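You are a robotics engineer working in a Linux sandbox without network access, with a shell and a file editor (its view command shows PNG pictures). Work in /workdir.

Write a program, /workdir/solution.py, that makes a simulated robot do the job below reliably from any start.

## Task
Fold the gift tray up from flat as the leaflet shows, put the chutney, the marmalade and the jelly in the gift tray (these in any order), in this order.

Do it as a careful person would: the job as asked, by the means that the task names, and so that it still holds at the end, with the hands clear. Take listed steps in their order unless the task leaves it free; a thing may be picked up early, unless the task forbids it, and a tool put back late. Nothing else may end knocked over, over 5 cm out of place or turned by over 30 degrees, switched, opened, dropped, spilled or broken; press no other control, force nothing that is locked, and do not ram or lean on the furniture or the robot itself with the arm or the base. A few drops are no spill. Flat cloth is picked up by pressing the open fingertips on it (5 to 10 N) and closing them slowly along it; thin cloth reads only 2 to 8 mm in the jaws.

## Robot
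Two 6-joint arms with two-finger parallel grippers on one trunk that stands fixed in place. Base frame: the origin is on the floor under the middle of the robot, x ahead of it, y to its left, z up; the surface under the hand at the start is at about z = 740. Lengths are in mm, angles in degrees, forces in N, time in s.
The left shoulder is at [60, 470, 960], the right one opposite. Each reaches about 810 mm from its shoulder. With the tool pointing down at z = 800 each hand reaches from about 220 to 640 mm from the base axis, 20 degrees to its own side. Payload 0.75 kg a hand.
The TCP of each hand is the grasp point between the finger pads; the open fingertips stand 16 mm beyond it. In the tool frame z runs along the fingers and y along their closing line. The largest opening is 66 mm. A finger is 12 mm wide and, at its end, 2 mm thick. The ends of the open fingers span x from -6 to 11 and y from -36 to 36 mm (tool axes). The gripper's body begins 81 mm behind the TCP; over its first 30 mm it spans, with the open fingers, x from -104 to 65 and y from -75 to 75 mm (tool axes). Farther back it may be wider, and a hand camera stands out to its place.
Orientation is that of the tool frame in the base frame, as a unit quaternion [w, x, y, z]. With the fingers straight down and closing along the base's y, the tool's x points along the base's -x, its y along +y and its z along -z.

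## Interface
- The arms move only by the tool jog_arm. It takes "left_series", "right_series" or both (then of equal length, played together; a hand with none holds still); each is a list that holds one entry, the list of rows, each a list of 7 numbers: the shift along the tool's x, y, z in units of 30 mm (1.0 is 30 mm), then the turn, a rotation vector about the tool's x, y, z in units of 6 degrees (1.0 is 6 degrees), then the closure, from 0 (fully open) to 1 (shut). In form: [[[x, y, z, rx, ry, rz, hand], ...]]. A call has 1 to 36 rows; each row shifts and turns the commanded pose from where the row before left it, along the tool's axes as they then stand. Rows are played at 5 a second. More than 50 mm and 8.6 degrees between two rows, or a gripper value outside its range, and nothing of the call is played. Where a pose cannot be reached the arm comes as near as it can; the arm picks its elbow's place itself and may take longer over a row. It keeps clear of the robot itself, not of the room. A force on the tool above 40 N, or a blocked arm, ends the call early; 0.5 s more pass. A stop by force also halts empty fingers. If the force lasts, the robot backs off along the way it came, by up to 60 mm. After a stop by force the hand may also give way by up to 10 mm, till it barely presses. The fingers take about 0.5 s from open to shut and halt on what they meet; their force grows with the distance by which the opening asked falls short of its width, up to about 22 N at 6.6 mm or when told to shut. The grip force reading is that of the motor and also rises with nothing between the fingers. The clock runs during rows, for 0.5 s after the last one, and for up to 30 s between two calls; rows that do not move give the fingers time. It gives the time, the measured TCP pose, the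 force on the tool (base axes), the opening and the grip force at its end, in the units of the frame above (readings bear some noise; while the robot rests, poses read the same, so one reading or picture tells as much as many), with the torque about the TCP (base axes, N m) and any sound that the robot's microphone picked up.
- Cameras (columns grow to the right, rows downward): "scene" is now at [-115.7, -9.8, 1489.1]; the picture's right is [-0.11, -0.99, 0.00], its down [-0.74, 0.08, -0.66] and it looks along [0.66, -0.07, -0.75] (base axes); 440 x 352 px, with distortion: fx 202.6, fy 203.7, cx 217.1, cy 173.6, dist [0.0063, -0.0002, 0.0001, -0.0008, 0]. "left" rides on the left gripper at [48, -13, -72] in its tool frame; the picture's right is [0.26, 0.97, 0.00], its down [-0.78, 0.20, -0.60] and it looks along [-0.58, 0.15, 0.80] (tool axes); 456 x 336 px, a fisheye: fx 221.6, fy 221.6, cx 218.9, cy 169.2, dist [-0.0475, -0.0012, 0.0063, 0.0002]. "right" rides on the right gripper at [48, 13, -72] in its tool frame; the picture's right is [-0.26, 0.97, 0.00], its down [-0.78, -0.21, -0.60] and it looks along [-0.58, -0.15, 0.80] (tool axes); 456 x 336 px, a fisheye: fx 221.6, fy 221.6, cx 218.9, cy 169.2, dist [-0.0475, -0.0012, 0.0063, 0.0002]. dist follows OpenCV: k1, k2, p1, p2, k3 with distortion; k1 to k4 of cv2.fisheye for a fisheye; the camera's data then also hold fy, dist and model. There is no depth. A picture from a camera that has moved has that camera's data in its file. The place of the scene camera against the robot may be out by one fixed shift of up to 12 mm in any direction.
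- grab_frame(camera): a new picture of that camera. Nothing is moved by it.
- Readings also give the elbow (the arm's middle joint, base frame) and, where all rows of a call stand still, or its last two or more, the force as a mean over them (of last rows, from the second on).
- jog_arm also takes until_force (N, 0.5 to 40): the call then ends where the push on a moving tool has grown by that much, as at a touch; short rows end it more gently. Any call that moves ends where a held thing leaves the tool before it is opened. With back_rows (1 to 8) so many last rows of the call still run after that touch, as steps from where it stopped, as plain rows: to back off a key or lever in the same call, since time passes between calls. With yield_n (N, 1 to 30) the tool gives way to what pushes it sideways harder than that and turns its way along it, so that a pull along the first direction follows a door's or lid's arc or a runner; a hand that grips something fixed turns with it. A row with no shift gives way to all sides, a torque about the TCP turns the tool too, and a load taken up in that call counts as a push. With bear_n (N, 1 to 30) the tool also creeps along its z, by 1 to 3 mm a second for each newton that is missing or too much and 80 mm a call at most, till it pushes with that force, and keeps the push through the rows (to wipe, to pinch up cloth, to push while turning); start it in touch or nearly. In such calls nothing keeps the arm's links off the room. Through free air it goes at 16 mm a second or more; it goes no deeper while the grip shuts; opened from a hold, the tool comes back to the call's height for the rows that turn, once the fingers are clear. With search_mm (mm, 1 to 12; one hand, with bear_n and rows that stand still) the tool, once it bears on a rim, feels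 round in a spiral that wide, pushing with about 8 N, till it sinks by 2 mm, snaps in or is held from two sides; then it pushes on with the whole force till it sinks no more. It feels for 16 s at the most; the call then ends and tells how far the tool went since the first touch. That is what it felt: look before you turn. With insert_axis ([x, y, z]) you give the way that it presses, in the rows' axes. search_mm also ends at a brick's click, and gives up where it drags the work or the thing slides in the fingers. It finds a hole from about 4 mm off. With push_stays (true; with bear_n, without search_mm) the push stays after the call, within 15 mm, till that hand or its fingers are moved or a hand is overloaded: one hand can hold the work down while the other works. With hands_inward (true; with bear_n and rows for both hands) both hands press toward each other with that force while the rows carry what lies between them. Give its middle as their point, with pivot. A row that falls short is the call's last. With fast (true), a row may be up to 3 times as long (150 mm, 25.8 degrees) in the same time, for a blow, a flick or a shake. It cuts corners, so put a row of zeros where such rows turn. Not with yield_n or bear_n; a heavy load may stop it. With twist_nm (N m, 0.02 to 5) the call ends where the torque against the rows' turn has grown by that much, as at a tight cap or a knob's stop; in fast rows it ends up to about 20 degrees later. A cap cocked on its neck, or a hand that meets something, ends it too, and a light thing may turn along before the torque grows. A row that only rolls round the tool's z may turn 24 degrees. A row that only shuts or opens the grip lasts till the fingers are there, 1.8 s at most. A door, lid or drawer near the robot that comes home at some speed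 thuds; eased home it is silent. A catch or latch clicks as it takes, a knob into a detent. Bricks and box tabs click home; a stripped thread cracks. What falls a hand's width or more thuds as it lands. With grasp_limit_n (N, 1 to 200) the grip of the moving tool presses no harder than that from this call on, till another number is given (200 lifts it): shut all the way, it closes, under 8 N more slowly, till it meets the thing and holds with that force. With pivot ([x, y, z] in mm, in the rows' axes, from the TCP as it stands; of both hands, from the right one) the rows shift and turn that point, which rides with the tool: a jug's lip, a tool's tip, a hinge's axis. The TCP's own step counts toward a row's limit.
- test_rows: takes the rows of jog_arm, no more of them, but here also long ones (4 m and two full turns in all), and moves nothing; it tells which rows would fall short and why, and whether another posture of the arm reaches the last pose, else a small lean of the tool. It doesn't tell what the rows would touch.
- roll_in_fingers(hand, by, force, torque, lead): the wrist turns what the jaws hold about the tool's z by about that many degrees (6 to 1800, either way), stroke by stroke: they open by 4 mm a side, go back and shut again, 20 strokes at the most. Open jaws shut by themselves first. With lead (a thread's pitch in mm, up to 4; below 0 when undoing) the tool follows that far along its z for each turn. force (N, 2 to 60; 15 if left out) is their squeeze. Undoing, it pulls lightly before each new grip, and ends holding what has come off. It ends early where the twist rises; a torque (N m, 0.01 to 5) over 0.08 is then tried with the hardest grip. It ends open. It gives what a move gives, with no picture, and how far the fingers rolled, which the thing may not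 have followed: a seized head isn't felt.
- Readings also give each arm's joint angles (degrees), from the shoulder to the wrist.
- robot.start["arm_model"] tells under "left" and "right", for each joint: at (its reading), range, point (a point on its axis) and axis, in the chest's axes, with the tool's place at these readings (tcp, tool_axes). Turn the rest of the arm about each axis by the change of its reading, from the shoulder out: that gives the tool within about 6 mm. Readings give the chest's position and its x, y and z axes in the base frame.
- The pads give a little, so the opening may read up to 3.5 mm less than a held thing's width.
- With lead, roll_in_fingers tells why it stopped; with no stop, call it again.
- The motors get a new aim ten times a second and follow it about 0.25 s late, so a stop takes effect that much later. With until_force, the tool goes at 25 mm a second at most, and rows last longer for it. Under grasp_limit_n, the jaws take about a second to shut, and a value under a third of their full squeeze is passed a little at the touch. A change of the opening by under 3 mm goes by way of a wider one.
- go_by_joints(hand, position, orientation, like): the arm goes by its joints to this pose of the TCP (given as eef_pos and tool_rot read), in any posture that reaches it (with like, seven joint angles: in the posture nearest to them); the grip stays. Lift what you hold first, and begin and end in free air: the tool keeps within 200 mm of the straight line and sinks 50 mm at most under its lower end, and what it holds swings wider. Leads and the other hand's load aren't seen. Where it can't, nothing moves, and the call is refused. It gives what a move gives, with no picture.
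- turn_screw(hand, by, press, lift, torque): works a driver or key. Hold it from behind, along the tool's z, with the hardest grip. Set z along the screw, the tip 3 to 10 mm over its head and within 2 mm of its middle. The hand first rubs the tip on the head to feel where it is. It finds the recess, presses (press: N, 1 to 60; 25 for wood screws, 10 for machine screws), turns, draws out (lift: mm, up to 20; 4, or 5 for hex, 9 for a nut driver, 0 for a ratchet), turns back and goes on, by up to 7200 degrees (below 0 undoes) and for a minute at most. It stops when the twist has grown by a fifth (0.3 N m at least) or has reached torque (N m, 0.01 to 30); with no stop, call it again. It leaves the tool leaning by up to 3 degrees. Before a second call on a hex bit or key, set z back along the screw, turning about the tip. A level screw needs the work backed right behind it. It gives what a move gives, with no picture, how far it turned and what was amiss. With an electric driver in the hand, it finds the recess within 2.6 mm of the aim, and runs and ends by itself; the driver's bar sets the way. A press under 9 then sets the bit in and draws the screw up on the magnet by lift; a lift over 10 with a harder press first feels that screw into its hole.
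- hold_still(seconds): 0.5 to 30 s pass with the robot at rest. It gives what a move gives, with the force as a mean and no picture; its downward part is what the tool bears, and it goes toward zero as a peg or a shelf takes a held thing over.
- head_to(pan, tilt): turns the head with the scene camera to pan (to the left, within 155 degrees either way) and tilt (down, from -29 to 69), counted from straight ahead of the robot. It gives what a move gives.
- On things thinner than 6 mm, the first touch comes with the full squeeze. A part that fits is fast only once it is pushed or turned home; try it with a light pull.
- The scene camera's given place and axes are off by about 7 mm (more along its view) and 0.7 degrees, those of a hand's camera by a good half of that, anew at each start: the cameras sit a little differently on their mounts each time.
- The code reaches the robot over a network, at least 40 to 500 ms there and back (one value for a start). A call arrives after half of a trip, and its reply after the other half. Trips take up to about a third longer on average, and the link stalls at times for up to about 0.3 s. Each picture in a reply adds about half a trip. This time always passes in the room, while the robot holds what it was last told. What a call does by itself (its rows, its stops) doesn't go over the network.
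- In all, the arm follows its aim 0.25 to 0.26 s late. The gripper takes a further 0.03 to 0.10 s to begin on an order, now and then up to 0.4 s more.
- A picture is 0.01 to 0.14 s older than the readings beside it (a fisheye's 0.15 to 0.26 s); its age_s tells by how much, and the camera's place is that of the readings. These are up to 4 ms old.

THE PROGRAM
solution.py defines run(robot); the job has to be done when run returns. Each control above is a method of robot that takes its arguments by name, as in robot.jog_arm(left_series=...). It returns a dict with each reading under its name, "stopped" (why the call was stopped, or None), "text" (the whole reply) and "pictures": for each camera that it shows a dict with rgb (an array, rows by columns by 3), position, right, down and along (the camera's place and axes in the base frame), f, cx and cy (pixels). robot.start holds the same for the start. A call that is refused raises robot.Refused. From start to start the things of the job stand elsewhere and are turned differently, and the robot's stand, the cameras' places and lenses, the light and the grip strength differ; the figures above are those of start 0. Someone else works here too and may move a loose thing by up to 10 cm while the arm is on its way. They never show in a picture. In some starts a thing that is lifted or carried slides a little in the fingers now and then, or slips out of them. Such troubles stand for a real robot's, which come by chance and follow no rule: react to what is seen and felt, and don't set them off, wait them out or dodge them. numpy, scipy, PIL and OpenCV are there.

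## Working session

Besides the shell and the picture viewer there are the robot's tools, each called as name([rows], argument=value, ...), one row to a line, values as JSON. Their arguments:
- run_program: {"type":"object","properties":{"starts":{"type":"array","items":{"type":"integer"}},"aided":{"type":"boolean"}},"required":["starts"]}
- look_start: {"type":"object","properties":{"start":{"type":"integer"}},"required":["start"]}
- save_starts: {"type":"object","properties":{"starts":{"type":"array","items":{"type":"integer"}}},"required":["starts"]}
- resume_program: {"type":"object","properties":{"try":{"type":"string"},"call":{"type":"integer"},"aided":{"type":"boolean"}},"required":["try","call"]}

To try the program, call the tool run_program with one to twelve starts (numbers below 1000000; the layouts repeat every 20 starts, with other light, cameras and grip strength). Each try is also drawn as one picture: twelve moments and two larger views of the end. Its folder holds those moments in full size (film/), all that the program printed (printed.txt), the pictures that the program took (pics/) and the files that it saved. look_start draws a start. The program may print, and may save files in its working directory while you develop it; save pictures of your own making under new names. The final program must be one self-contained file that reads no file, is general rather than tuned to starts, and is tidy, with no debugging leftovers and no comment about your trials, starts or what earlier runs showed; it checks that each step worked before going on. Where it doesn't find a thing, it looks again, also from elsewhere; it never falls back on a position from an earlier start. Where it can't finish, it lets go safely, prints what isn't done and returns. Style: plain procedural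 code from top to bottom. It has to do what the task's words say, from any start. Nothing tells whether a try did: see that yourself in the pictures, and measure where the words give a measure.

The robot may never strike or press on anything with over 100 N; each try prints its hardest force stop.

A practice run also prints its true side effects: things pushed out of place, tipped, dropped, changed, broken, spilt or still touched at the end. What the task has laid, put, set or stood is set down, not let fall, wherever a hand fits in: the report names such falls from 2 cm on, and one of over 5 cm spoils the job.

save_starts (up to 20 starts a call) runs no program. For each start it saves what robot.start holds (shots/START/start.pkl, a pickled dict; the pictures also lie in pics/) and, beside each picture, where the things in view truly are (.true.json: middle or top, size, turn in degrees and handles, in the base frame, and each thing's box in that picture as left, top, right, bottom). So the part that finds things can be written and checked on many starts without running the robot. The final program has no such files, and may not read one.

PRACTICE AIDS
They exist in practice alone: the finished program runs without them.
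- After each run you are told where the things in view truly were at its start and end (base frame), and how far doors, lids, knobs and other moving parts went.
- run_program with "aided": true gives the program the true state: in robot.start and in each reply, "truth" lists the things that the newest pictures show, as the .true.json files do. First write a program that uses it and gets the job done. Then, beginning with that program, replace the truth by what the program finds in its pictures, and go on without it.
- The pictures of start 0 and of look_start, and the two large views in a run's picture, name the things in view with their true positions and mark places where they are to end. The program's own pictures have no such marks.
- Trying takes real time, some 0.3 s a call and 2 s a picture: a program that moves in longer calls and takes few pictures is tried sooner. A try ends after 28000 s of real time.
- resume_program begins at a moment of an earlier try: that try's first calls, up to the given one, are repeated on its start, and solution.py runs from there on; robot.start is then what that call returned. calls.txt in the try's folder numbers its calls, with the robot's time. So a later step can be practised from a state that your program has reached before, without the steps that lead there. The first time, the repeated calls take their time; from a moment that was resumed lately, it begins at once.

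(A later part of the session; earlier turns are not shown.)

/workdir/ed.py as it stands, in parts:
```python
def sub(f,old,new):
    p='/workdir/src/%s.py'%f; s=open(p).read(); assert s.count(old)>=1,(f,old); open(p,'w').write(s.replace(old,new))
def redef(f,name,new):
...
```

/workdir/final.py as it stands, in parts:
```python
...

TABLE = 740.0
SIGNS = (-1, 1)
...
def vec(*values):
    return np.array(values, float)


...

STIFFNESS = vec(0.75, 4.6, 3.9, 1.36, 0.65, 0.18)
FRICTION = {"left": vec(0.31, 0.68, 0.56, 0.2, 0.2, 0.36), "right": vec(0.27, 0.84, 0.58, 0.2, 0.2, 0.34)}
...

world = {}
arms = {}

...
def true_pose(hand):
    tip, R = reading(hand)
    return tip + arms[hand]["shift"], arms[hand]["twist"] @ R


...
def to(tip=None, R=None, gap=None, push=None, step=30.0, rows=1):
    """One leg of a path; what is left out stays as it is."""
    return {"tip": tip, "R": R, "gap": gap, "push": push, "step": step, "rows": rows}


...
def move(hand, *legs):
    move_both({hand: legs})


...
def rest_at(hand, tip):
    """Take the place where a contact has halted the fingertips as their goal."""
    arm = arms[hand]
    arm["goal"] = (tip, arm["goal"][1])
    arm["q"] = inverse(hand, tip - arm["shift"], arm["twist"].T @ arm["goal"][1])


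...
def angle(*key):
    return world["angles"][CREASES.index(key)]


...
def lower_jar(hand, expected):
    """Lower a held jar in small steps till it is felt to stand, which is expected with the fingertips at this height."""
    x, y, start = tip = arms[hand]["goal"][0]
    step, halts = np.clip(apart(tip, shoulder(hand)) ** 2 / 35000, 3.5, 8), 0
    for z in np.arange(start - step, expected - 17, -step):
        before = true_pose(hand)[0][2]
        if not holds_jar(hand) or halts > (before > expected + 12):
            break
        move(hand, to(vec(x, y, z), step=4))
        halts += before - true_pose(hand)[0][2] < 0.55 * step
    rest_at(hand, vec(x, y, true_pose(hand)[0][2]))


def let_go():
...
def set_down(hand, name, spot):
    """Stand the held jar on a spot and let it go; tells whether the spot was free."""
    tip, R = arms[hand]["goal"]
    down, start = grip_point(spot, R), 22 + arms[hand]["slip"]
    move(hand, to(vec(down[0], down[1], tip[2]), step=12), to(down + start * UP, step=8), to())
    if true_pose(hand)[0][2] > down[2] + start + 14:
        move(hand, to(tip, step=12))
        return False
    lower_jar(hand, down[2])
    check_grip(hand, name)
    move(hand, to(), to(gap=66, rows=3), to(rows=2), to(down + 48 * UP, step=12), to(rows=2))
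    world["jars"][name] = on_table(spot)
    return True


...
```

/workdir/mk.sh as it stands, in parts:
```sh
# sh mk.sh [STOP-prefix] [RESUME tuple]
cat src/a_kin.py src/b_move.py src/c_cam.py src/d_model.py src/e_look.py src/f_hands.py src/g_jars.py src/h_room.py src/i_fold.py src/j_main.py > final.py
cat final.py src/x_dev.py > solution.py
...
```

```bash
cd /workdir; python3 - <<'EOF'
from ed import *
sub('f_hands','''    rest_at(hand, vec(x, y, true_pose(hand)[0][2]))
''','''    rest_at(hand, vec(x, y, true_pose(hand)[0][2]))
    move(hand, to())
''')
sub('g_jars','move(hand, to(), to(gap=66, rows=3), to(rows=2), to(down + 48','move(hand, to(gap=66, rows=3), to(rows=2), to(down + 48')
def head(f,t):
    p='src/%s.py'%f; s=open(p).read(); open(p,'w').write('\n\n# ---- %s\n\n'%t+s.lstrip('\n'))
s=open('src/a_kin.py').read()
s='''"""Fold the gift tray up from flat and stand the chutney, the marmalade and the jelly in it.

The flat card is first slid to where both hands reach it, jars in the way being set aside. Then, as on the
leaflet, the long walls go up, the four ears go in, and each end wall is rolled over its ears till its tabs
click. Card springs back, so each crease is bent well beyond its final angle. Last, the jars are put in.
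Each step is checked with a camera and tried again if it didn't work. Units: mm, degrees, N.
"""
'''+s.replace('TABLE = 740.0','# ---- Geometry of the arms\n\nTABLE = 740.0')
open('src/a_kin.py','w').write(s)
for f,t in (('b_move','Moving the soft arms'),('c_cam','Cameras'),('d_model','A model of the card, and laying it on a picture'),('e_look','Finding the tray and the jars'),('f_hands','Common moves'),('g_jars','Handling the jars'),('h_room','Making room for the folding'),('i_fold','Folding'),('j_main','The job')): head(f,t)
sub('b_move','''world = {}
arms = {}''','''# What is known so far of the things on the table, and of each arm.
world = {}
arms = {}''')
sub('b_move','STIFFNESS = ','# Per joint: N m for a degree of give, degrees lost to friction, degrees of sag for a N m of weight.\nSTIFFNESS = ')
EOF
sh mk.sh ""; cp final.py solution.py; python3 -m pyflakes solution.py 2>&1 | head; wc solution.py; cp -r src src_055
```

```text
python3.13: No module named pyflakes
 1494  9882 71193 solution.py
```

run_program(starts=[200,201,202,203,204,205,206,207,208,209,210,211])

```text
start 200: the program ran to its end; ended at 1045 s after 366 calls; force stops 1, the hardest at 40 N; side effects: none; picture: runs/055_start200/film.png
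truly, at the start (base frame, mm): gift tray middle [491.0, -93.0, 741.0], turned 85.0 degrees; chutney middle [351.0, 295.0, 771.0], turned 95.0 degrees; gift tray inside top [487.0, -92.0, 743.0], turned 85.0 degrees; marmalade middle [350.0, -330.0, 771.0], turned 153.0 degrees; jelly middle [350.0, -498.0, 771.0], turned 42.0 degrees; gift tray right back ear middle [422.0, 56.0, 741.0], turned to -0.0 degrees (shut 90.0, open 0.0); gift tray back wall middle [409.0, -86.0, 741.0], turned to -0.0 degrees (shut 90.0, open 0.0); gift tray left inner wall middle [475.0, -287.0, 741.0], turned to -0.0 degrees (shut 90.0, open 0.0); gift tray left wall top middle [477.0, -262.0, 741.0], turned to -0.0 degrees (shut 90.0, open 0.0); gift tray right outer wall middle [502.0, 50.0, 741.0], turned to 0.0 degrees (shut 90.0, open 0.0); gift tray left back ear middle [399.0, -229.0, 741.0], turned to 0.0 degrees (shut 90.0, open 0.0); gift tray right wall top middle [504.0, 76.0, 741.0], turned to -0.0 degrees (shut 90.0, open 0.0); gift tray left outer wall middle [479.0, -236.0, 741.0], turned to 0.0 degrees (shut 90.0, open 0.0); gift tray right inner wall middle [506.0, 101.0, 741.0], turned to -0.0 degrees (shut 90.0, open 0.0); gift tray left front ear middle [560.0, -242.0, 741.0], turned to -0.0 degrees (shut 90.0, open 0.0); gift tray right front ear middle [582.0, 43.0, 741.0], turned to 0.0 degrees (shut 90.0, open 0.0)
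truly, at the end (base frame, mm): gift tray middle [398.0, -8.0, 741.0], turned 87.0 degrees; chutney middle [401.0, 61.0, 774.0], turned 65.0 degrees; gift tray inside top [394.0, -7.0, 743.0], turned 87.0 degrees; marmalade middle [402.0, -10.0, 774.0], turned -175.0 degrees; jelly middle [393.0, -75.0, 774.0], turned 110.0 degrees; gift tray left wall top middle [393.0, -125.0, 787.0], turned to 88.9 degrees (shut 90.0, open 0.0); gift tray left outer wall middle [392.0, -129.0, 764.0], turned to 89.3 degrees (shut 90.0, open 0.0); gift tray left inner wall middle [393.0, -121.0, 764.0], turned to 90.2 degrees (shut 90.0, open 0.0); gift tray left front ear middle [427.0, -127.0, 764.0], turned to 89.5 degrees (shut 90.0, open 0.0); gift tray right wall top middle [403.0, 110.0, 786.0], turned to 90.2 degrees (shut 90.0, open 0.0); gift tray right back ear middle [369.0, 111.0, 763.0], turned to 89.5 degrees (shut 90.0, open 0.0); gift tray right outer wall middle [403.0, 113.0, 764.0], turned to 89.3 degrees (shut 90.0, open 0.0); gift tray right inner wall middle [403.0, 106.0, 764.0], turned to 88.9 degrees (shut 90.0, open 0.0); gift tray right front ear middle [438.0, 108.0, 764.0], turned to 89.5 degrees (shut 90.0, open 0.0)
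truly, parts that move: gift tray right back ear turns from 90 (shut) to 0 (open) degrees: -0 at the start, -76.6 to 172 on the way, 89.5 at the end; gift tray back wall turns from 90 (shut) to 0 (open) degrees: -0 at the start, -0 to 160.3 on the way, 88.7 at the end; gift tray left inner wall turns from 90 (shut) to 0 (open) degrees: -0 at the start, -0 to 109.2 on the way, 90.2 at the end; gift tray left wall top turns from 90 (shut) to 0 (open) degrees: -0 at the start, -0 to 98.4 on the way, 88.9 at the end; gift tray right outer wall turns from 90 (shut) to 0 (open) degrees: 0 at the start, 0 to 90.5 on the way, 89.3 at the end; gift tray left back ear turns from 90 (shut) to 0 (open) degrees: 0 at the start, -76.6 to 159.8 on the way, 89.5 at the end; gift tray right wall top turns from 90 (shut) to 0 (open) degrees: -0 at the start, -0.2 to 98.5 on the way, 90.2 at the end; gift tray left outer wall turns from 90 (shut) to 0 (open) degrees: 0 at the start, 0 to 90.5 on the way, 89.3 at the end
raise the far wall: stopped in row 3 (right hand): the force on the tool passed its limit at 40 N (the readings are from after the stop); the commanded pose is now the measured one
The tray is folded and holds the three jars.

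start 201: the program ran to its end; ended at 738 s after 295 calls; force stops 0; side effects: none; picture: runs/055_start201/film.png
truly, at the start (base frame, mm): gift tray middle [450.0, -56.0, 741.0], turned -52.0 degrees; chutney middle [508.0, 376.0, 771.0], turned -123.0 degrees; gift tray inside top [454.0, -54.0, 743.0], turned -52.0 degrees; marmalade middle [412.0, -390.0, 771.0], turned 8.0 degrees; jelly middle [584.0, -380.0, 771.0], turned -107.0 degrees; gift tray left wall top middle [346.0, 78.0, 741.0], turned to -0.0 degrees (shut 90.0, open 0.0); gift tray left inner wall middle [331.0, 98.0, 741.0], turned to -0.0 degrees (shut 90.0, open 0.0); gift tray left outer wall middle [362.0, 57.0, 741.0], turned to 0.0 degrees (shut 90.0, open 0.0); gift tray left front ear middle [299.0, 7.0, 741.0], turned to -0.0 degrees (shut 90.0, open 0.0); gift tray left back ear middle [426.0, 106.0, 741.0], turned to 0.0 degrees (shut 90.0, open 0.0); gift tray front wall middle [386.0, -106.0, 741.0], turned to -0.0 degrees (shut 90.0, open 0.0); gift tray back wall middle [515.0, -6.0, 741.0], turned to -0.0 degrees (shut 90.0, open 0.0); gift tray right front ear middle [475.0, -218.0, 741.0], turned to 0.0 degrees (shut 90.0, open 0.0); gift tray right outer wall middle [539.0, -169.0, 741.0], turned to 0.0 degrees (shut 90.0, open 0.0); gift tray right wall top middle [555.0, -190.0, 741.0], turned to -0.0 degrees (shut 90.0, open 0.0); gift tray right inner wall middle [570.0, -210.0, 741.0], turned to -0.0 degrees (shut 90.0, open 0.0)
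truly, at the end (base frame, mm): gift tray middle [415.0, 6.0, 741.0], turned -90.0 degrees; chutney middle [417.0, 74.0, 774.0], turned -161.0 degrees; gift tray inside top [419.0, 6.0, 743.0], turned -90.0 degrees; marmalade middle [419.0, -60.0, 774.0], turned 47.0 degrees; jelly middle [416.0, 7.0, 774.0], turned -63.0 degrees; gift tray left wall top middle [415.0, 124.0, 786.0], turned to 89.7 degrees (shut 90.0, open 0.0); gift tray left front ear middle [381.0, 124.0, 763.0], turned to 89.5 degrees (shut 90.0, open 0.0); gift tray right wall top middle [414.0, -112.0, 786.0], turned to 89.8 degrees (shut 90.0, open 0.0); gift tray left outer wall middle [415.0, 127.0, 764.0], turned to 89.3 degrees (shut 90.0, open 0.0); gift tray left inner wall middle [415.0, 120.0, 764.0], turned to 89.4 degrees (shut 90.0, open 0.0); gift tray right outer wall middle [414.0, -115.0, 764.0], turned to 89.3 degrees (shut 90.0, open 0.0); gift tray right inner wall middle [414.0, -108.0, 764.0], turned to 89.3 degrees (shut 90.0, open 0.0); gift tray right back ear middle [449.0, -112.0, 764.0], turned to 89.5 degrees (shut 90.0, open 0.0)
truly, parts that move: gift tray left wall top turns from 90 (shut) to 0 (open) degrees: -0 at the start, -0.5 to 98.2 on the way, 89.7 at the end; gift tray left inner wall turns from 90 (shut) to 0 (open) degrees: -0 at the start, -0 to 109.9 on the way, 89.4 at the end; gift tray left outer wall turns from 90 (shut) to 0 (open) degrees: 0 at the start, -0.1 to 90.4 on the way, 89.3 at the end; gift tray left front ear turns from 90 (shut) to 0 (open) degrees: -0 at the start, -76 to 172 on the way, 89.5 at the end; gift tray left back ear turns from 90 (shut) to 0 (open) degrees: 0 at the start, -70.1 to 172 on the way, 89.5 at the end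; gift tray front wall turns from 90 (shut) to 0 (open) degrees: -0 at the start, -0 to 160.2 on the way, 89.4 at the end; gift tray back wall turns from 90 (shut) to 0 (open) degrees: -0 at the start, -0 to 159.6 on the way, 86.1 at the end; gift tray right front ear turns from 90 (shut) to 0 (open) degrees: 0 at the start, -76 to 162.3 on the way, 89.5 at the end
The tray is folded and holds the three jars.

start 202: the program ran to its end; ended at 809 s after 347 calls; force stops 0; side effects: none; picture: runs/055_start202/film.png
truly, at the start (base frame, mm): gift tray middle [406.0, 103.0, 741.0], turned -109.0 degrees; chutney middle [321.0, 324.0, 771.0], turned -19.0 degrees; gift tray inside top [410.0, 102.0, 743.0], turned -109.0 degrees; marmalade middle [570.0, 15.0, 771.0], turned 26.0 degrees; jelly middle [348.0, -236.0, 771.0], turned -138.0 degrees; gift tray right inner wall middle [342.0, -81.0, 741.0], turned to -0.0 degrees (shut 90.0, open 0.0); gift tray right wall top middle [351.0, -57.0, 741.0], turned to -0.0 degrees (shut 90.0, open 0.0); gift tray right outer wall middle [359.0, -33.0, 741.0], turned to 0.0 degrees (shut 90.0, open 0.0); gift tray right back ear middle [435.0, -58.0, 741.0], turned to -0.0 degrees (shut 90.0, open 0.0); gift tray right front ear middle [283.0, -6.0, 741.0], turned to 0.0 degrees (shut 90.0, open 0.0); gift tray front wall middle [329.0, 130.0, 741.0], turned to -0.0 degrees (shut 90.0, open 0.0); gift tray left front ear middle [377.0, 264.0, 741.0], turned to -0.0 degrees (shut 90.0, open 0.0); gift tray back wall middle [483.0, 76.0, 741.0], turned to -0.0 degrees (shut 90.0, open 0.0); gift tray left outer wall middle [453.0, 239.0, 741.0], turned to 0.0 degrees (shut 90.0, open 0.0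); gift tray left wall top middle [461.0, 263.0, 741.0], turned to -0.0 degrees (shut 90.0, open 0.0); gift tray left inner wall middle [470.0, 287.0, 741.0], turned to -0.0 degrees (shut 90.0, open 0.0)
truly, at the end (base frame, mm): gift tray middle [385.0, 19.0, 741.0], turned -96.0 degrees; chutney middle [394.0, 88.0, 774.0], turned -50.0 degrees; gift tray inside top [389.0, 19.0, 743.0], turned -96.0 degrees; marmalade middle [386.0, 20.0, 774.0], turned -9.0 degrees; jelly middle [380.0, -46.0, 774.0], turned -125.0 degrees; gift tray left wall top middle [396.0, 137.0, 786.0], turned to 92.1 degrees (shut 90.0, open 0.0); gift tray left front ear middle [363.0, 140.0, 763.0], turned to 89.5 degrees (shut 90.0, open 0.0); gift tray left outer wall middle [397.0, 140.0, 764.0], turned to 89.3 degrees (shut 90.0, open 0.0); gift tray left inner wall middle [396.0, 133.0, 764.0], turned to 87.0 degrees (shut 90.0, open 0.0); gift tray right wall top middle [373.0, -98.0, 786.0], turned to 92.2 degrees (shut 90.0, open 0.0); gift tray right outer wall middle [373.0, -101.0, 764.0], turned to 89.3 degrees (shut 90.0, open 0.0); gift tray right inner wall middle [374.0, -94.0, 764.0], turned to 86.9 degrees (shut 90.0, open 0.0)
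truly, parts that move: gift tray right inner wall turns from 90 (shut) to 0 (open) degrees: -0 at the start, -0 to 109.1 on the way, 86.9 at the end; gift tray right wall top turns from 90 (shut) to 0 (open) degrees: -0 at the start, -0.1 to 98.8 on the way, 92.2 at the end; gift tray right outer wall turns from 90 (shut) to 0 (open) degrees: 0 at the start, 0 to 89.8 on the way, 89.3 at the end; gift tray right back ear turns from 90 (shut) to 0 (open) degrees: -0 at the start, -78.2 to 172 on the way, 89.5 at the end; gift tray right front ear turns from 90 (shut) to 0 (open) degrees: 0 at the start, -72.5 to 165.6 on the way, 89.5 at the end; gift tray front wall turns from 90 (shut) to 0 (open) degrees: -0 at the start, -0 to 159.2 on the way, 89.1 at the end; gift tray left front ear turns from 90 (shut) to 0 (open) degrees: -0 at the start, -72.5 to 169.9 on the way, 89.5 at the end; gift tray back wall turns from 90 (shut) to 0 (open) degrees: -0 at the start, -0 to 160.8 on the way, 88.8 at the end
The tray is folded and holds the three jars.

start 203: the program ran to its end; ended at 810 s after 336 calls; force stops 1, the hardest at 40 N; side effects: none; picture: runs/055_start203/film.png
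truly, at the start (base frame, mm): gift tray middle [407.0, -40.0, 741.0], turned 117.0 degrees; chutney middle [294.0, 260.0, 771.0], turned 179.0 degrees; gift tray inside top [403.0, -41.0, 743.0], turned 117.0 degrees; marmalade middle [399.0, -308.0, 771.0], turned -144.0 degrees; jelly middle [621.0, -388.0, 771.0], turned 175.0 degrees; gift tray left inner wall middle [495.0, -213.0, 741.0], turned to -0.0 degrees (shut 90.0, open 0.0); gift tray left back ear middle [400.0, -203.0, 741.0], turned to 0.0 degrees (shut 90.0, open 0.0); gift tray right back ear middle [271.0, 52.0, 741.0], turned to -0.0 degrees (shut 90.0, open 0.0); gift tray left wall top middle [483.0, -191.0, 741.0], turned to -0.0 degrees (shut 90.0, open 0.0); gift tray right outer wall middle [342.0, 88.0, 741.0], turned to 0.0 degrees (shut 90.0, open 0.0); gift tray right wall top middle [330.0, 112.0, 741.0], turned to -0.0 degrees (shut 90.0, open 0.0); gift tray left outer wall middle [472.0, -168.0, 741.0], turned to 0.0 degrees (shut 90.0, open 0.0); gift tray right inner wall middle [319.0, 134.0, 741.0], turned to -0.0 degrees (shut 90.0, open 0.0); gift tray back wall middle [334.0, -76.0, 741.0], turned to -0.0 degrees (shut 90.0, open 0.0); gift tray right front ear middle [414.0, 124.0, 741.0], turned to 0.0 degrees (shut 90.0, open 0.0); gift tray left front ear middle [543.0, -131.0, 741.0], turned to -0.0 degrees (shut 90.0, open 0.0)
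truly, at the end (base frame, mm): gift tray middle [385.0, 0.0, 741.0], turned 97.0 degrees; chutney middle [377.0, 65.0, 774.0], turned 168.0 degrees; gift tray inside top [381.0, 0.0, 743.0], turned 97.0 degrees; marmalade middle [383.0, 4.0, 774.0], turned -123.0 degrees; jelly middle [391.0, -62.0, 774.0], turned -127.0 degrees; gift tray right wall top middle [370.0, 117.0, 786.0], turned to 92.0 degrees (shut 90.0, open 0.0); gift tray right outer wall middle [370.0, 120.0, 764.0], turned to 89.3 degrees (shut 90.0, open 0.0); gift tray right back ear middle [337.0, 113.0, 763.0], turned to 89.5 degrees (shut 90.0, open 0.0); gift tray right inner wall middle [371.0, 113.0, 764.0], turned to 87.0 degrees (shut 90.0, open 0.0); gift tray left wall top middle [400.0, -117.0, 786.0], turned to 90.9 degrees (shut 90.0, open 0.0); gift tray left outer wall middle [400.0, -120.0, 764.0], turned to 89.3 degrees (shut 90.0, open 0.0); gift tray left inner wall middle [399.0, -113.0, 764.0], turned to 88.2 degrees (shut 90.0, open 0.0); gift tray left front ear middle [434.0, -112.0, 764.0], turned to 89.5 degrees (shut 90.0, open 0.0)
truly, parts that move: gift tray left inner wall turns from 90 (shut) to 0 (open) degrees: -0 at the start, -0 to 110.7 on the way, 88.2 at the end; gift tray left back ear turns from 90 (shut) to 0 (open) degrees: 0 at the start, -76.9 to 162.1 on the way, 89.5 at the end; gift tray right back ear turns from 90 (shut) to 0 (open) degrees: -0 at the start, -76.9 to 171.3 on the way, 89.5 at the end; gift tray left wall top turns from 90 (shut) to 0 (open) degrees: -0 at the start, -0.1 to 99.2 on the way, 90.9 at the end; gift tray right outer wall turns from 90 (shut) to 0 (open) degrees: 0 at the start, 0 to 90.5 on the way, 89.3 at the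 end; gift tray right wall top turns from 90 (shut) to 0 (open) degrees: -0 at the start, -0 to 98.7 on the way, 92 at the end; gift tray left outer wall turns from 90 (shut) to 0 (open) degrees: 0 at the start, 0 to 90.5 on the way, 89.3 at the end; gift tray right inner wall turns from 90 (shut) to 0 (open) degrees: -0 at the start, -0 to 109.1 on the way, 87 at the end
loosen the near wall: not done yet
roll the right end in: stopped in row 8 (right hand): the force on the tool passed its limit at 40 N (the readings are from after the stop); the commanded pose is now the measured one
The tray is folded and holds the three jars.

start 204: the program ran to its end; ended at 882 s after 358 calls; force stops 0; side effects: none; picture: runs/055_start204/film.png
truly, at the start (base frame, mm): gift tray middle [472.0, -28.0, 741.0], turned 74.0 degrees; chutney middle [328.0, 214.0, 771.0], turned 35.0 degrees; gift tray inside top [468.0, -27.0, 743.0], turned 74.0 degrees; marmalade middle [350.0, -241.0, 771.0], turned -160.0 degrees; jelly middle [558.0, -337.0, 771.0], turned -43.0 degrees; gift tray left inner wall middle [420.0, -216.0, 741.0], turned to -0.0 degrees (shut 90.0, open 0.0); gift tray left wall top middle [426.0, -192.0, 741.0], turned to -0.0 degrees (shut 90.0, open 0.0); gift tray left outer wall middle [433.0, -167.0, 741.0], turned to 0.0 degrees (shut 90.0, open 0.0); gift tray left back ear middle [356.0, -145.0, 741.0], turned to 0.0 degrees (shut 90.0, open 0.0); gift tray left front ear middle [511.0, -188.0, 741.0], turned to -0.0 degrees (shut 90.0, open 0.0); gift tray back wall middle [393.0, -6.0, 741.0], turned to -0.0 degrees (shut 90.0, open 0.0); gift tray front wall middle [551.0, -50.0, 741.0], turned to -0.0 degrees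 (shut 90.0, open 0.0); gift tray right back ear middle [433.0, 131.0, 741.0], turned to -0.0 degrees (shut 90.0, open 0.0); gift tray right outer wall middle [510.0, 110.0, 741.0], turned to 0.0 degrees (shut 90.0, open 0.0); gift tray right wall top middle [517.0, 135.0, 741.0], turned to -0.0 degrees (shut 90.0, open 0.0); gift tray right inner wall middle [524.0, 159.0, 741.0], turned to -0.0 degrees (shut 90.0, open 0.0)
truly, at the end (base frame, mm): gift tray middle [415.0, 9.0, 741.0], turned 88.0 degrees; chutney middle [423.0, 75.0, 774.0], turned 16.0 degrees; gift tray inside top [411.0, 9.0, 743.0], turned 88.0 degrees; marmalade middle [416.0, 8.0, 774.0], turned 171.0 degrees; jelly middle [416.0, -62.0, 774.0], turned -9.0 degrees; gift tray right wall top middle [418.0, 126.0, 786.0], turned to 89.1 degrees (shut 90.0, open 0.0); gift tray right outer wall middle [418.0, 130.0, 764.0], turned to 89.3 degrees (shut 90.0, open 0.0); gift tray right inner wall middle [418.0, 122.0, 764.0], turned to 90.0 degrees (shut 90.0, open 0.0); gift tray left wall top middle [411.0, -109.0, 786.0], turned to 89.3 degrees (shut 90.0, open 0.0); gift tray right front ear middle [453.0, 125.0, 764.0], turned to 89.5 degrees (shut 90.0, open 0.0); gift tray left outer wall middle [411.0, -112.0, 764.0], turned to 89.3 degrees (shut 90.0, open 0.0); gift tray left inner wall middle [411.0, -105.0, 764.0], turned to 89.8 degrees (shut 90.0, open 0.0); gift tray left front ear middle [446.0, -110.0, 764.0], turned to 89.5 degrees (shut 90.0, open 0.0)
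truly, parts that move: gift tray left inner wall turns from 90 (shut) to 0 (open) degrees: -0 at the start, -0 to 102.4 on the way, 89.8 at the end; gift tray left wall top turns from 90 (shut) to 0 (open) degrees: -0 at the start, -0 to 98.8 on the way, 89.3 at the end; gift tray left outer wall turns from 90 (shut) to 0 (open) degrees: 0 at the start, 0 to 90.4 on the way, 89.3 at the end; gift tray left back ear turns from 90 (shut) to 0 (open) degrees: 0 at the start, -77.2 to 163.1 on the way, 89.5 at the end; gift tray left front ear turns from 90 (shut) to 0 (open) degrees: -0 at the start, -74 to 172 on the way, 89.5 at the end; gift tray back wall turns from 90 (shut) to 0 (open) degrees: -0 at the start, -0 to 160.5 on the way, 89.3 at the end; gift tray front wall turns from 90 (shut) to 0 (open) degrees: -0 at the start, -0 to 159.5 on the way, 86.1 at the end; gift tray right back ear turns from 90 (shut) to 0 (open) degrees: -0 at the start, -77.2 to 167.1 on the way, 89.5 at the end
loosen the far wall: not done yet
The tray is folded and holds the three jars.

start 205: the program ran to its end; ended at 808 s after 333 calls; force stops 0; side effects: none; picture: runs/055_start205/film.png
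truly, at the start (base frame, mm): gift tray middle [503.0, 22.0, 741.0], turned -79.0 degrees; chutney middle [574.0, 400.0, 771.0], turned 115.0 degrees; gift tray inside top [507.0, 23.0, 743.0], turned -79.0 degrees; marmalade middle [320.0, 33.0, 771.0], turned 25.0 degrees; jelly middle [353.0, -216.0, 771.0], turned -105.0 degrees; gift tray right front ear middle [452.0, -134.0, 741.0], turned to 0.0 degrees (shut 90.0, open 0.0); gift tray left front ear middle [396.0, 146.0, 741.0], turned to -0.0 degrees (shut 90.0, open 0.0); gift tray front wall middle [423.0, 6.0, 741.0], turned to -0.0 degrees (shut 90.0, open 0.0); gift tray left outer wall middle [475.0, 162.0, 741.0], turned to 0.0 degrees (shut 90.0, open 0.0); gift tray left wall top middle [469.0, 188.0, 741.0], turned to -0.0 degrees (shut 90.0, open 0.0); gift tray right outer wall middle [531.0, -119.0, 741.0], turned to 0.0 degrees (shut 90.0, open 0.0); gift tray left inner wall middle [464.0, 213.0, 741.0], turned to -0.0 degrees (shut 90.0, open 0.0); gift tray right wall top middle [536.0, -144.0, 741.0], turned to -0.0 degrees (shut 90.0, open 0.0); gift tray right inner wall middle [541.0, -169.0, 741.0], turned to -0.0 degrees (shut 90.0, open 0.0); gift tray left back ear middle [553.0, 178.0, 741.0], turned to 0.0 degrees (shut 90.0, open 0.0); gift tray right back ear middle [610.0, -103.0, 741.0], turned to -0.0 degrees (shut 90.0, open 0.0)
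truly, at the end (base frame, mm): gift tray middle [399.0, 8.0, 741.0], turned -89.0 degrees; chutney middle [398.0, 78.0, 774.0], turned 61.0 degrees; gift tray inside top [403.0, 8.0, 743.0], turned -89.0 degrees; marmalade middle [404.0, 9.0, 774.0], turned 65.0 degrees; jelly middle [405.0, -62.0, 774.0], turned -84.0 degrees; gift tray left wall top middle [396.0, 126.0, 786.0], turned to 90.6 degrees (shut 90.0, open 0.0); gift tray right wall top middle [402.0, -110.0, 786.0], turned to 91.9 degrees (shut 90.0, open 0.0); gift tray left outer wall middle [396.0, 129.0, 764.0], turned to 89.3 degrees (shut 90.0, open 0.0); gift tray left inner wall middle [396.0, 122.0, 764.0], turned to 88.4 degrees (shut 90.0, open 0.0); gift tray right outer wall middle [403.0, -113.0, 764.0], turned to 89.3 degrees (shut 90.0, open 0.0); gift tray right inner wall middle [402.0, -106.0, 764.0], turned to 87.2 degrees (shut 90.0, open 0.0); gift tray right back ear middle [437.0, -109.0, 764.0], turned to 89.5 degrees (shut 90.0, open 0.0)
truly, parts that move: gift tray right front ear turns from 90 (shut) to 0 (open) degrees: 0 at the start, -76.6 to 172 on the way, 89.5 at the end; gift tray left front ear turns from 90 (shut) to 0 (open) degrees: -0 at the start, -76.6 to 171 on the way, 89.5 at the end; gift tray front wall turns from 90 (shut) to 0 (open) degrees: -0 at the start, -0 to 160.4 on the way, 90.5 at the end; gift tray left outer wall turns from 90 (shut) to 0 (open) degrees: 0 at the start, 0 to 90.6 on the way, 89.3 at the end; gift tray left wall top turns from 90 (shut) to 0 (open) degrees: -0 at the start, -0 to 98.7 on the way, 90.6 at the end; gift tray right outer wall turns from 90 (shut) to 0 (open) degrees: 0 at the start, 0 to 90.5 on the way, 89.3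 at the end; gift tray left inner wall turns from 90 (shut) to 0 (open) degrees: -0 at the start, -0 to 109.2 on the way, 88.4 at the end; gift tray right wall top turns from 90 (shut) to 0 (open) degrees: -0 at the start, -0 to 98.5 on the way, 91.9 at the end
The tray is folded and holds the three jars.

start 206: the program ran to its end; ended at 877 s after 372 calls; force stops 0; side effects: none; picture: runs/055_start206/film.png
truly, at the start (base frame, mm): gift tray middle [388.0, 51.0, 741.0], turned 126.0 degrees; chutney middle [293.0, 298.0, 771.0], turned 166.0 degrees; gift tray inside top [385.0, 48.0, 743.0], turned 126.0 degrees; marmalade middle [549.0, -215.0, 771.0], turned 114.0 degrees; jelly middle [401.0, -390.0, 771.0], turned 1.0 degrees; gift tray right outer wall middle [304.0, 167.0, 741.0], turned to 0.0 degrees (shut 90.0, open 0.0); gift tray right wall top middle [289.0, 188.0, 741.0], turned to -0.0 degrees (shut 90.0, open 0.0); gift tray right back ear middle [239.0, 120.0, 741.0], turned to -0.0 degrees (shut 90.0, open 0.0); gift tray right front ear middle [370.0, 214.0, 741.0], turned to 0.0 degrees (shut 90.0, open 0.0); gift tray back wall middle [322.0, 3.0, 741.0], turned to -0.0 degrees (shut 90.0, open 0.0); gift tray right inner wall middle [274.0, 209.0, 741.0], turned to -0.0 degrees (shut 90.0, open 0.0); gift tray front wall middle [454.0, 98.0, 741.0], turned to -0.0 degrees (shut 90.0, open 0.0); gift tray left back ear middle [406.0, -112.0, 741.0], turned to 0.0 degrees (shut 90.0, open 0.0); gift tray left outer wall middle [472.0, -66.0, 741.0], turned to 0.0 degrees (shut 90.0, open 0.0); gift tray left wall top middle [487.0, -87.0, 741.0], turned to -0.0 degrees (shut 90.0, open 0.0); gift tray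 left inner wall middle [502.0, -107.0, 741.0], turned to -0.0 degrees (shut 90.0, open 0.0)
truly, at the end (base frame, mm): gift tray middle [397.0, 8.0, 741.0], turned 94.0 degrees; chutney middle [397.0, 73.0, 774.0], turned 155.0 degrees; gift tray inside top [393.0, 7.0, 743.0], turned 94.0 degrees; marmalade middle [400.0, 5.0, 774.0], turned 139.0 degrees; jelly middle [409.0, -58.0, 774.0], turned 53.0 degrees; gift tray right wall top middle [389.0, 125.0, 786.0], turned to 89.5 degrees (shut 90.0, open 0.0); gift tray right back ear middle [354.0, 122.0, 764.0], turned to 89.5 degrees (shut 90.0, open 0.0); gift tray right outer wall middle [389.0, 128.0, 764.0], turned to 89.3 degrees (shut 90.0, open 0.0); gift tray right inner wall middle [389.0, 121.0, 764.0], turned to 89.6 degrees (shut 90.0, open 0.0); gift tray right front ear middle [423.0, 127.0, 764.0], turned to 89.5 degrees (shut 90.0, open 0.0); gift tray left wall top middle [406.0, -110.0, 786.0], turned to 89.5 degrees (shut 90.0, open 0.0); gift tray left outer wall middle [406.0, -113.0, 764.0], turned to 89.3 degrees (shut 90.0, open 0.0); gift tray left inner wall middle [406.0, -106.0, 764.0], turned to 89.5 degrees (shut 90.0, open 0.0); gift tray left front ear middle [440.0, -107.0, 764.0], turned to 89.5 degrees (shut 90.0, open 0.0)
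truly, parts that move: gift tray right outer wall turns from 90 (shut) to 0 (open) degrees: 0 at the start, 0 to 90.6 on the way, 89.3 at the end; gift tray right wall top turns from 90 (shut) to 0 (open) degrees: -0 at the start, -0 to 98.1 on the way, 89.5 at the end; gift tray right back ear turns from 90 (shut) to 0 (open) degrees: -0 at the start, -75.1 to 164.7 on the way, 89.5 at the end; gift tray right front ear turns from 90 (shut) to 0 (open) degrees: 0 at the start, -75 to 172 on the way, 89.5 at the end; gift tray back wall turns from 90 (shut) to 0 (open) degrees: -0 at the start, -0 to 159.9 on the way, 87.3 at the end; gift tray right inner wall turns from 90 (shut) to 0 (open) degrees: -0 at the start, -0 to 110.3 on the way, 89.6 at the end; gift tray front wall turns from 90 (shut) to 0 (open) degrees: -0 at the start, -0 to 160 on the way, 87.1 at the end; gift tray left back ear turns from 90 (shut) to 0 (open) degrees: 0 at the start, -75.1 to 166.9 on the way, 89.5 at the end
loosen the far wall: not done yet
The tray is folded and holds the three jars.

start 207: the program ran to its end; ended at 774 s after 322 calls; force stops 0; side effects: none; picture: runs/055_start207/film.png
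truly, at the start (base frame, mm): gift tray middle [373.0, -82.0, 741.0], turned -87.0 degrees; chutney middle [445.0, 258.0, 771.0], turned -23.0 degrees; gift tray inside top [377.0, -82.0, 743.0], turned -87.0 degrees; marmalade middle [546.0, -201.0, 771.0], turned 76.0 degrees; jelly middle [421.0, -435.0, 771.0], turned 110.0 degrees; gift tray right inner wall middle [384.0, -276.0, 741.0], turned to -0.0 degrees (shut 90.0, open 0.0); gift tray right wall top middle [383.0, -251.0, 741.0], turned to -0.0 degrees (shut 90.0, open 0.0); gift tray right front ear middle [301.0, -229.0, 741.0], turned to 0.0 degrees (shut 90.0, open 0.0); gift tray right outer wall middle [381.0, -225.0, 741.0], turned to 0.0 degrees (shut 90.0, open 0.0); gift tray right back ear middle [461.0, -220.0, 741.0], turned to -0.0 degrees (shut 90.0, open 0.0); gift tray left front ear middle [284.0, 56.0, 741.0], turned to -0.0 degrees (shut 90.0, open 0.0); gift tray left wall top middle [362.0, 87.0, 741.0], turned to -0.0 degrees (shut 90.0, open 0.0); gift tray left outer wall middle [364.0, 61.0, 741.0], turned to 0.0 degrees (shut 90.0, open 0.0); gift tray left inner wall middle [361.0, 113.0, 741.0], turned to -0.0 degrees (shut 90.0, open 0.0); gift tray front wall middle [291.0, -87.0, 741.0], turned to -0.0 degrees (shut 90.0, open 0.0); gift tray back wall middle [454.0, -77.0, 741.0], turned to -0.0 degrees (shut 90.0, open 0.0)
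truly, at the end (base frame, mm): gift tray middle [394.0, 0.0, 741.0], turned -89.0 degrees; chutney middle [391.0, 63.0, 774.0], turned -41.0 degrees; gift tray inside top [398.0, 0.0, 743.0], turned -89.0 degrees; marmalade middle [397.0, -1.0, 774.0], turned 98.0 degrees; jelly middle [397.0, -69.0, 774.0], turned 168.0 degrees; gift tray right wall top middle [395.0, -118.0, 786.0], turned to 89.2 degrees (shut 90.0, open 0.0); gift tray left wall top middle [393.0, 118.0, 786.0], turned to 92.4 degrees (shut 90.0, open 0.0); gift tray left front ear middle [359.0, 117.0, 763.0], turned to 89.5 degrees (shut 90.0, open 0.0); gift tray right outer wall middle [395.0, -121.0, 764.0], turned to 89.3 degrees (shut 90.0, open 0.0); gift tray left outer wall middle [393.0, 121.0, 764.0], turned to 89.3 degrees (shut 90.0, open 0.0); gift tray right inner wall middle [395.0, -114.0, 764.0], turned to 89.9 degrees (shut 90.0, open 0.0); gift tray left inner wall middle [393.0, 114.0, 764.0], turned to 86.7 degrees (shut 90.0, open 0.0); gift tray right back ear middle [430.0, -117.0, 764.0], turned to 89.5 degrees (shut 90.0, open 0.0); gift tray left back ear middle [428.0, 118.0, 764.0], turned to 89.5 degrees (shut 90.0, open 0.0)
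truly, parts that move: gift tray right inner wall turns from 90 (shut) to 0 (open) degrees: -0 at the start, -0 to 110.3 on the way, 89.9 at the end; gift tray right wall top turns from 90 (shut) to 0 (open) degrees: -0 at the start, -0 to 98.5 on the way, 89.2 at the end; gift tray right front ear turns from 90 (shut) to 0 (open) degrees: 0 at the start, -77.2 to 163.8 on the way, 89.5 at the end; gift tray right outer wall turns from 90 (shut) to 0 (open) degrees: 0 at the start, 0 to 90 on the way, 89.3 at the end; gift tray right back ear turns from 90 (shut) to 0 (open) degrees: -0 at the start, -74.9 to 172 on the way, 89.5 at the end; gift tray left front ear turns from 90 (shut) to 0 (open) degrees: -0 at the start, -77.2 to 169.5 on the way, 89.5 at the end; gift tray left wall top turns from 90 (shut) to 0 (open) degrees: -0 at the start, -0.3 to 99.1 on the way, 92.4 at the end; gift tray left outer wall turns from 90 (shut) to 0 (open) degrees: 0 at the start, -0.1 to 90.5 on the way, 89.3 at the end
The tray is folded and holds the three jars.

start 208: the program ran to its end; ended at 805 s after 338 calls; force stops 0; side effects: none; picture: runs/055_start208/film.png
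truly, at the start (base frame, mm): gift tray middle [487.0, -44.0, 741.0], turned 97.0 degrees; chutney middle [372.0, 349.0, 771.0], turned 8.0 degrees; gift tray inside top [483.0, -44.0, 743.0], turned 97.0 degrees; marmalade middle [537.0, -311.0, 771.0], turned 26.0 degrees; jelly middle [322.0, -186.0, 771.0], turned -89.0 degrees; gift tray right back ear middle [390.0, 88.0, 741.0], turned to -0.0 degrees (shut 90.0, open 0.0); gift tray left back ear middle [425.0, -195.0, 741.0], turned to 0.0 degrees (shut 90.0, open 0.0); gift tray back wall middle [406.0, -54.0, 741.0], turned to -0.0 degrees (shut 90.0, open 0.0); gift tray right inner wall middle [463.0, 150.0, 741.0], turned to -0.0 degrees (shut 90.0, open 0.0); gift tray right wall top middle [466.0, 124.0, 741.0], turned to -0.0 degrees (shut 90.0, open 0.0); gift tray right outer wall middle [469.0, 99.0, 741.0], turned to 0.0 degrees (shut 90.0, open 0.0); gift tray left outer wall middle [505.0, -186.0, 741.0], turned to 0.0 degrees (shut 90.0, open 0.0); gift tray left wall top middle [508.0, -212.0, 741.0], turned to -0.0 degrees (shut 90.0, open 0.0); gift tray left inner wall middle [511.0, -237.0, 741.0], turned to -0.0 degrees (shut 90.0, open 0.0); gift tray right front ear middle [549.0, 108.0, 741.0], turned to 0.0 degrees (shut 90.0, open 0.0); gift tray left front ear middle [584.0, -176.0, 741.0], turned to -0.0 degrees (shut 90.0, open 0.0)
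truly, at the end (base frame, mm): gift tray middle [390.0, 5.0, 741.0], turned 92.0 degrees; chutney middle [386.0, 70.0, 774.0], turned -18.0 degrees; gift tray inside top [386.0, 4.0, 743.0], turned 92.0 degrees; marmalade middle [395.0, -60.0, 774.0], turned 66.0 degrees; jelly middle [390.0, 5.0, 774.0], turned -83.0 degrees; gift tray right wall top middle [385.0, 122.0, 786.0], turned to 89.1 degrees (shut 90.0, open 0.0); gift tray left wall top middle [395.0, -113.0, 786.0], turned to 89.6 degrees (shut 90.0, open 0.0); gift tray right back ear middle [351.0, 121.0, 763.0], turned to 89.5 degrees (shut 90.0, open 0.0); gift tray right outer wall middle [385.0, 126.0, 764.0], turned to 89.3 degrees (shut 90.0, open 0.0); gift tray left outer wall middle [395.0, -116.0, 764.0], turned to 89.3 degrees (shut 90.0, open 0.0); gift tray right inner wall middle [385.0, 118.0, 764.0], turned to 89.9 degrees (shut 90.0, open 0.0); gift tray left inner wall middle [394.0, -109.0, 764.0], turned to 89.5 degrees (shut 90.0, open 0.0); gift tray left front ear middle [429.0, -111.0, 764.0], turned to 89.5 degrees (shut 90.0, open 0.0)
truly, parts that move: gift tray right back ear turns from 90 (shut) to 0 (open) degrees: -0 at the start, -72 to 170.8 on the way, 89.5 at the end; gift tray left back ear turns from 90 (shut) to 0 (open) degrees: 0 at the start, -72 to 160.5 on the way, 89.5 at the end; gift tray back wall turns from 90 (shut) to 0 (open) degrees: -0 at the start, -0 to 159.2 on the way, 89.2 at the end; gift tray right inner wall turns from 90 (shut) to 0 (open) degrees: -0 at the start, -0 to 109.3 on the way, 89.9 at the end; gift tray right wall top turns from 90 (shut) to 0 (open) degrees: -0 at the start, -0 to 91.8 on the way, 89.1 at the end; gift tray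 right outer wall turns from 90 (shut) to 0 (open) degrees: 0 at the start, -0.1 to 90.6 on the way, 89.3 at the end; gift tray left outer wall turns from 90 (shut) to 0 (open) degrees: 0 at the start, 0 to 89.9 on the way, 89.3 at the end; gift tray left wall top turns from 90 (shut) to 0 (open) degrees: -0 at the start, -0 to 98.5 on the way, 89.6 at the end
The tray is folded and holds the three jars.

start 209: the program ran to its end; ended at 772 s after 321 calls; force stops 0; side effects: none; picture: runs/055_start209/film.png
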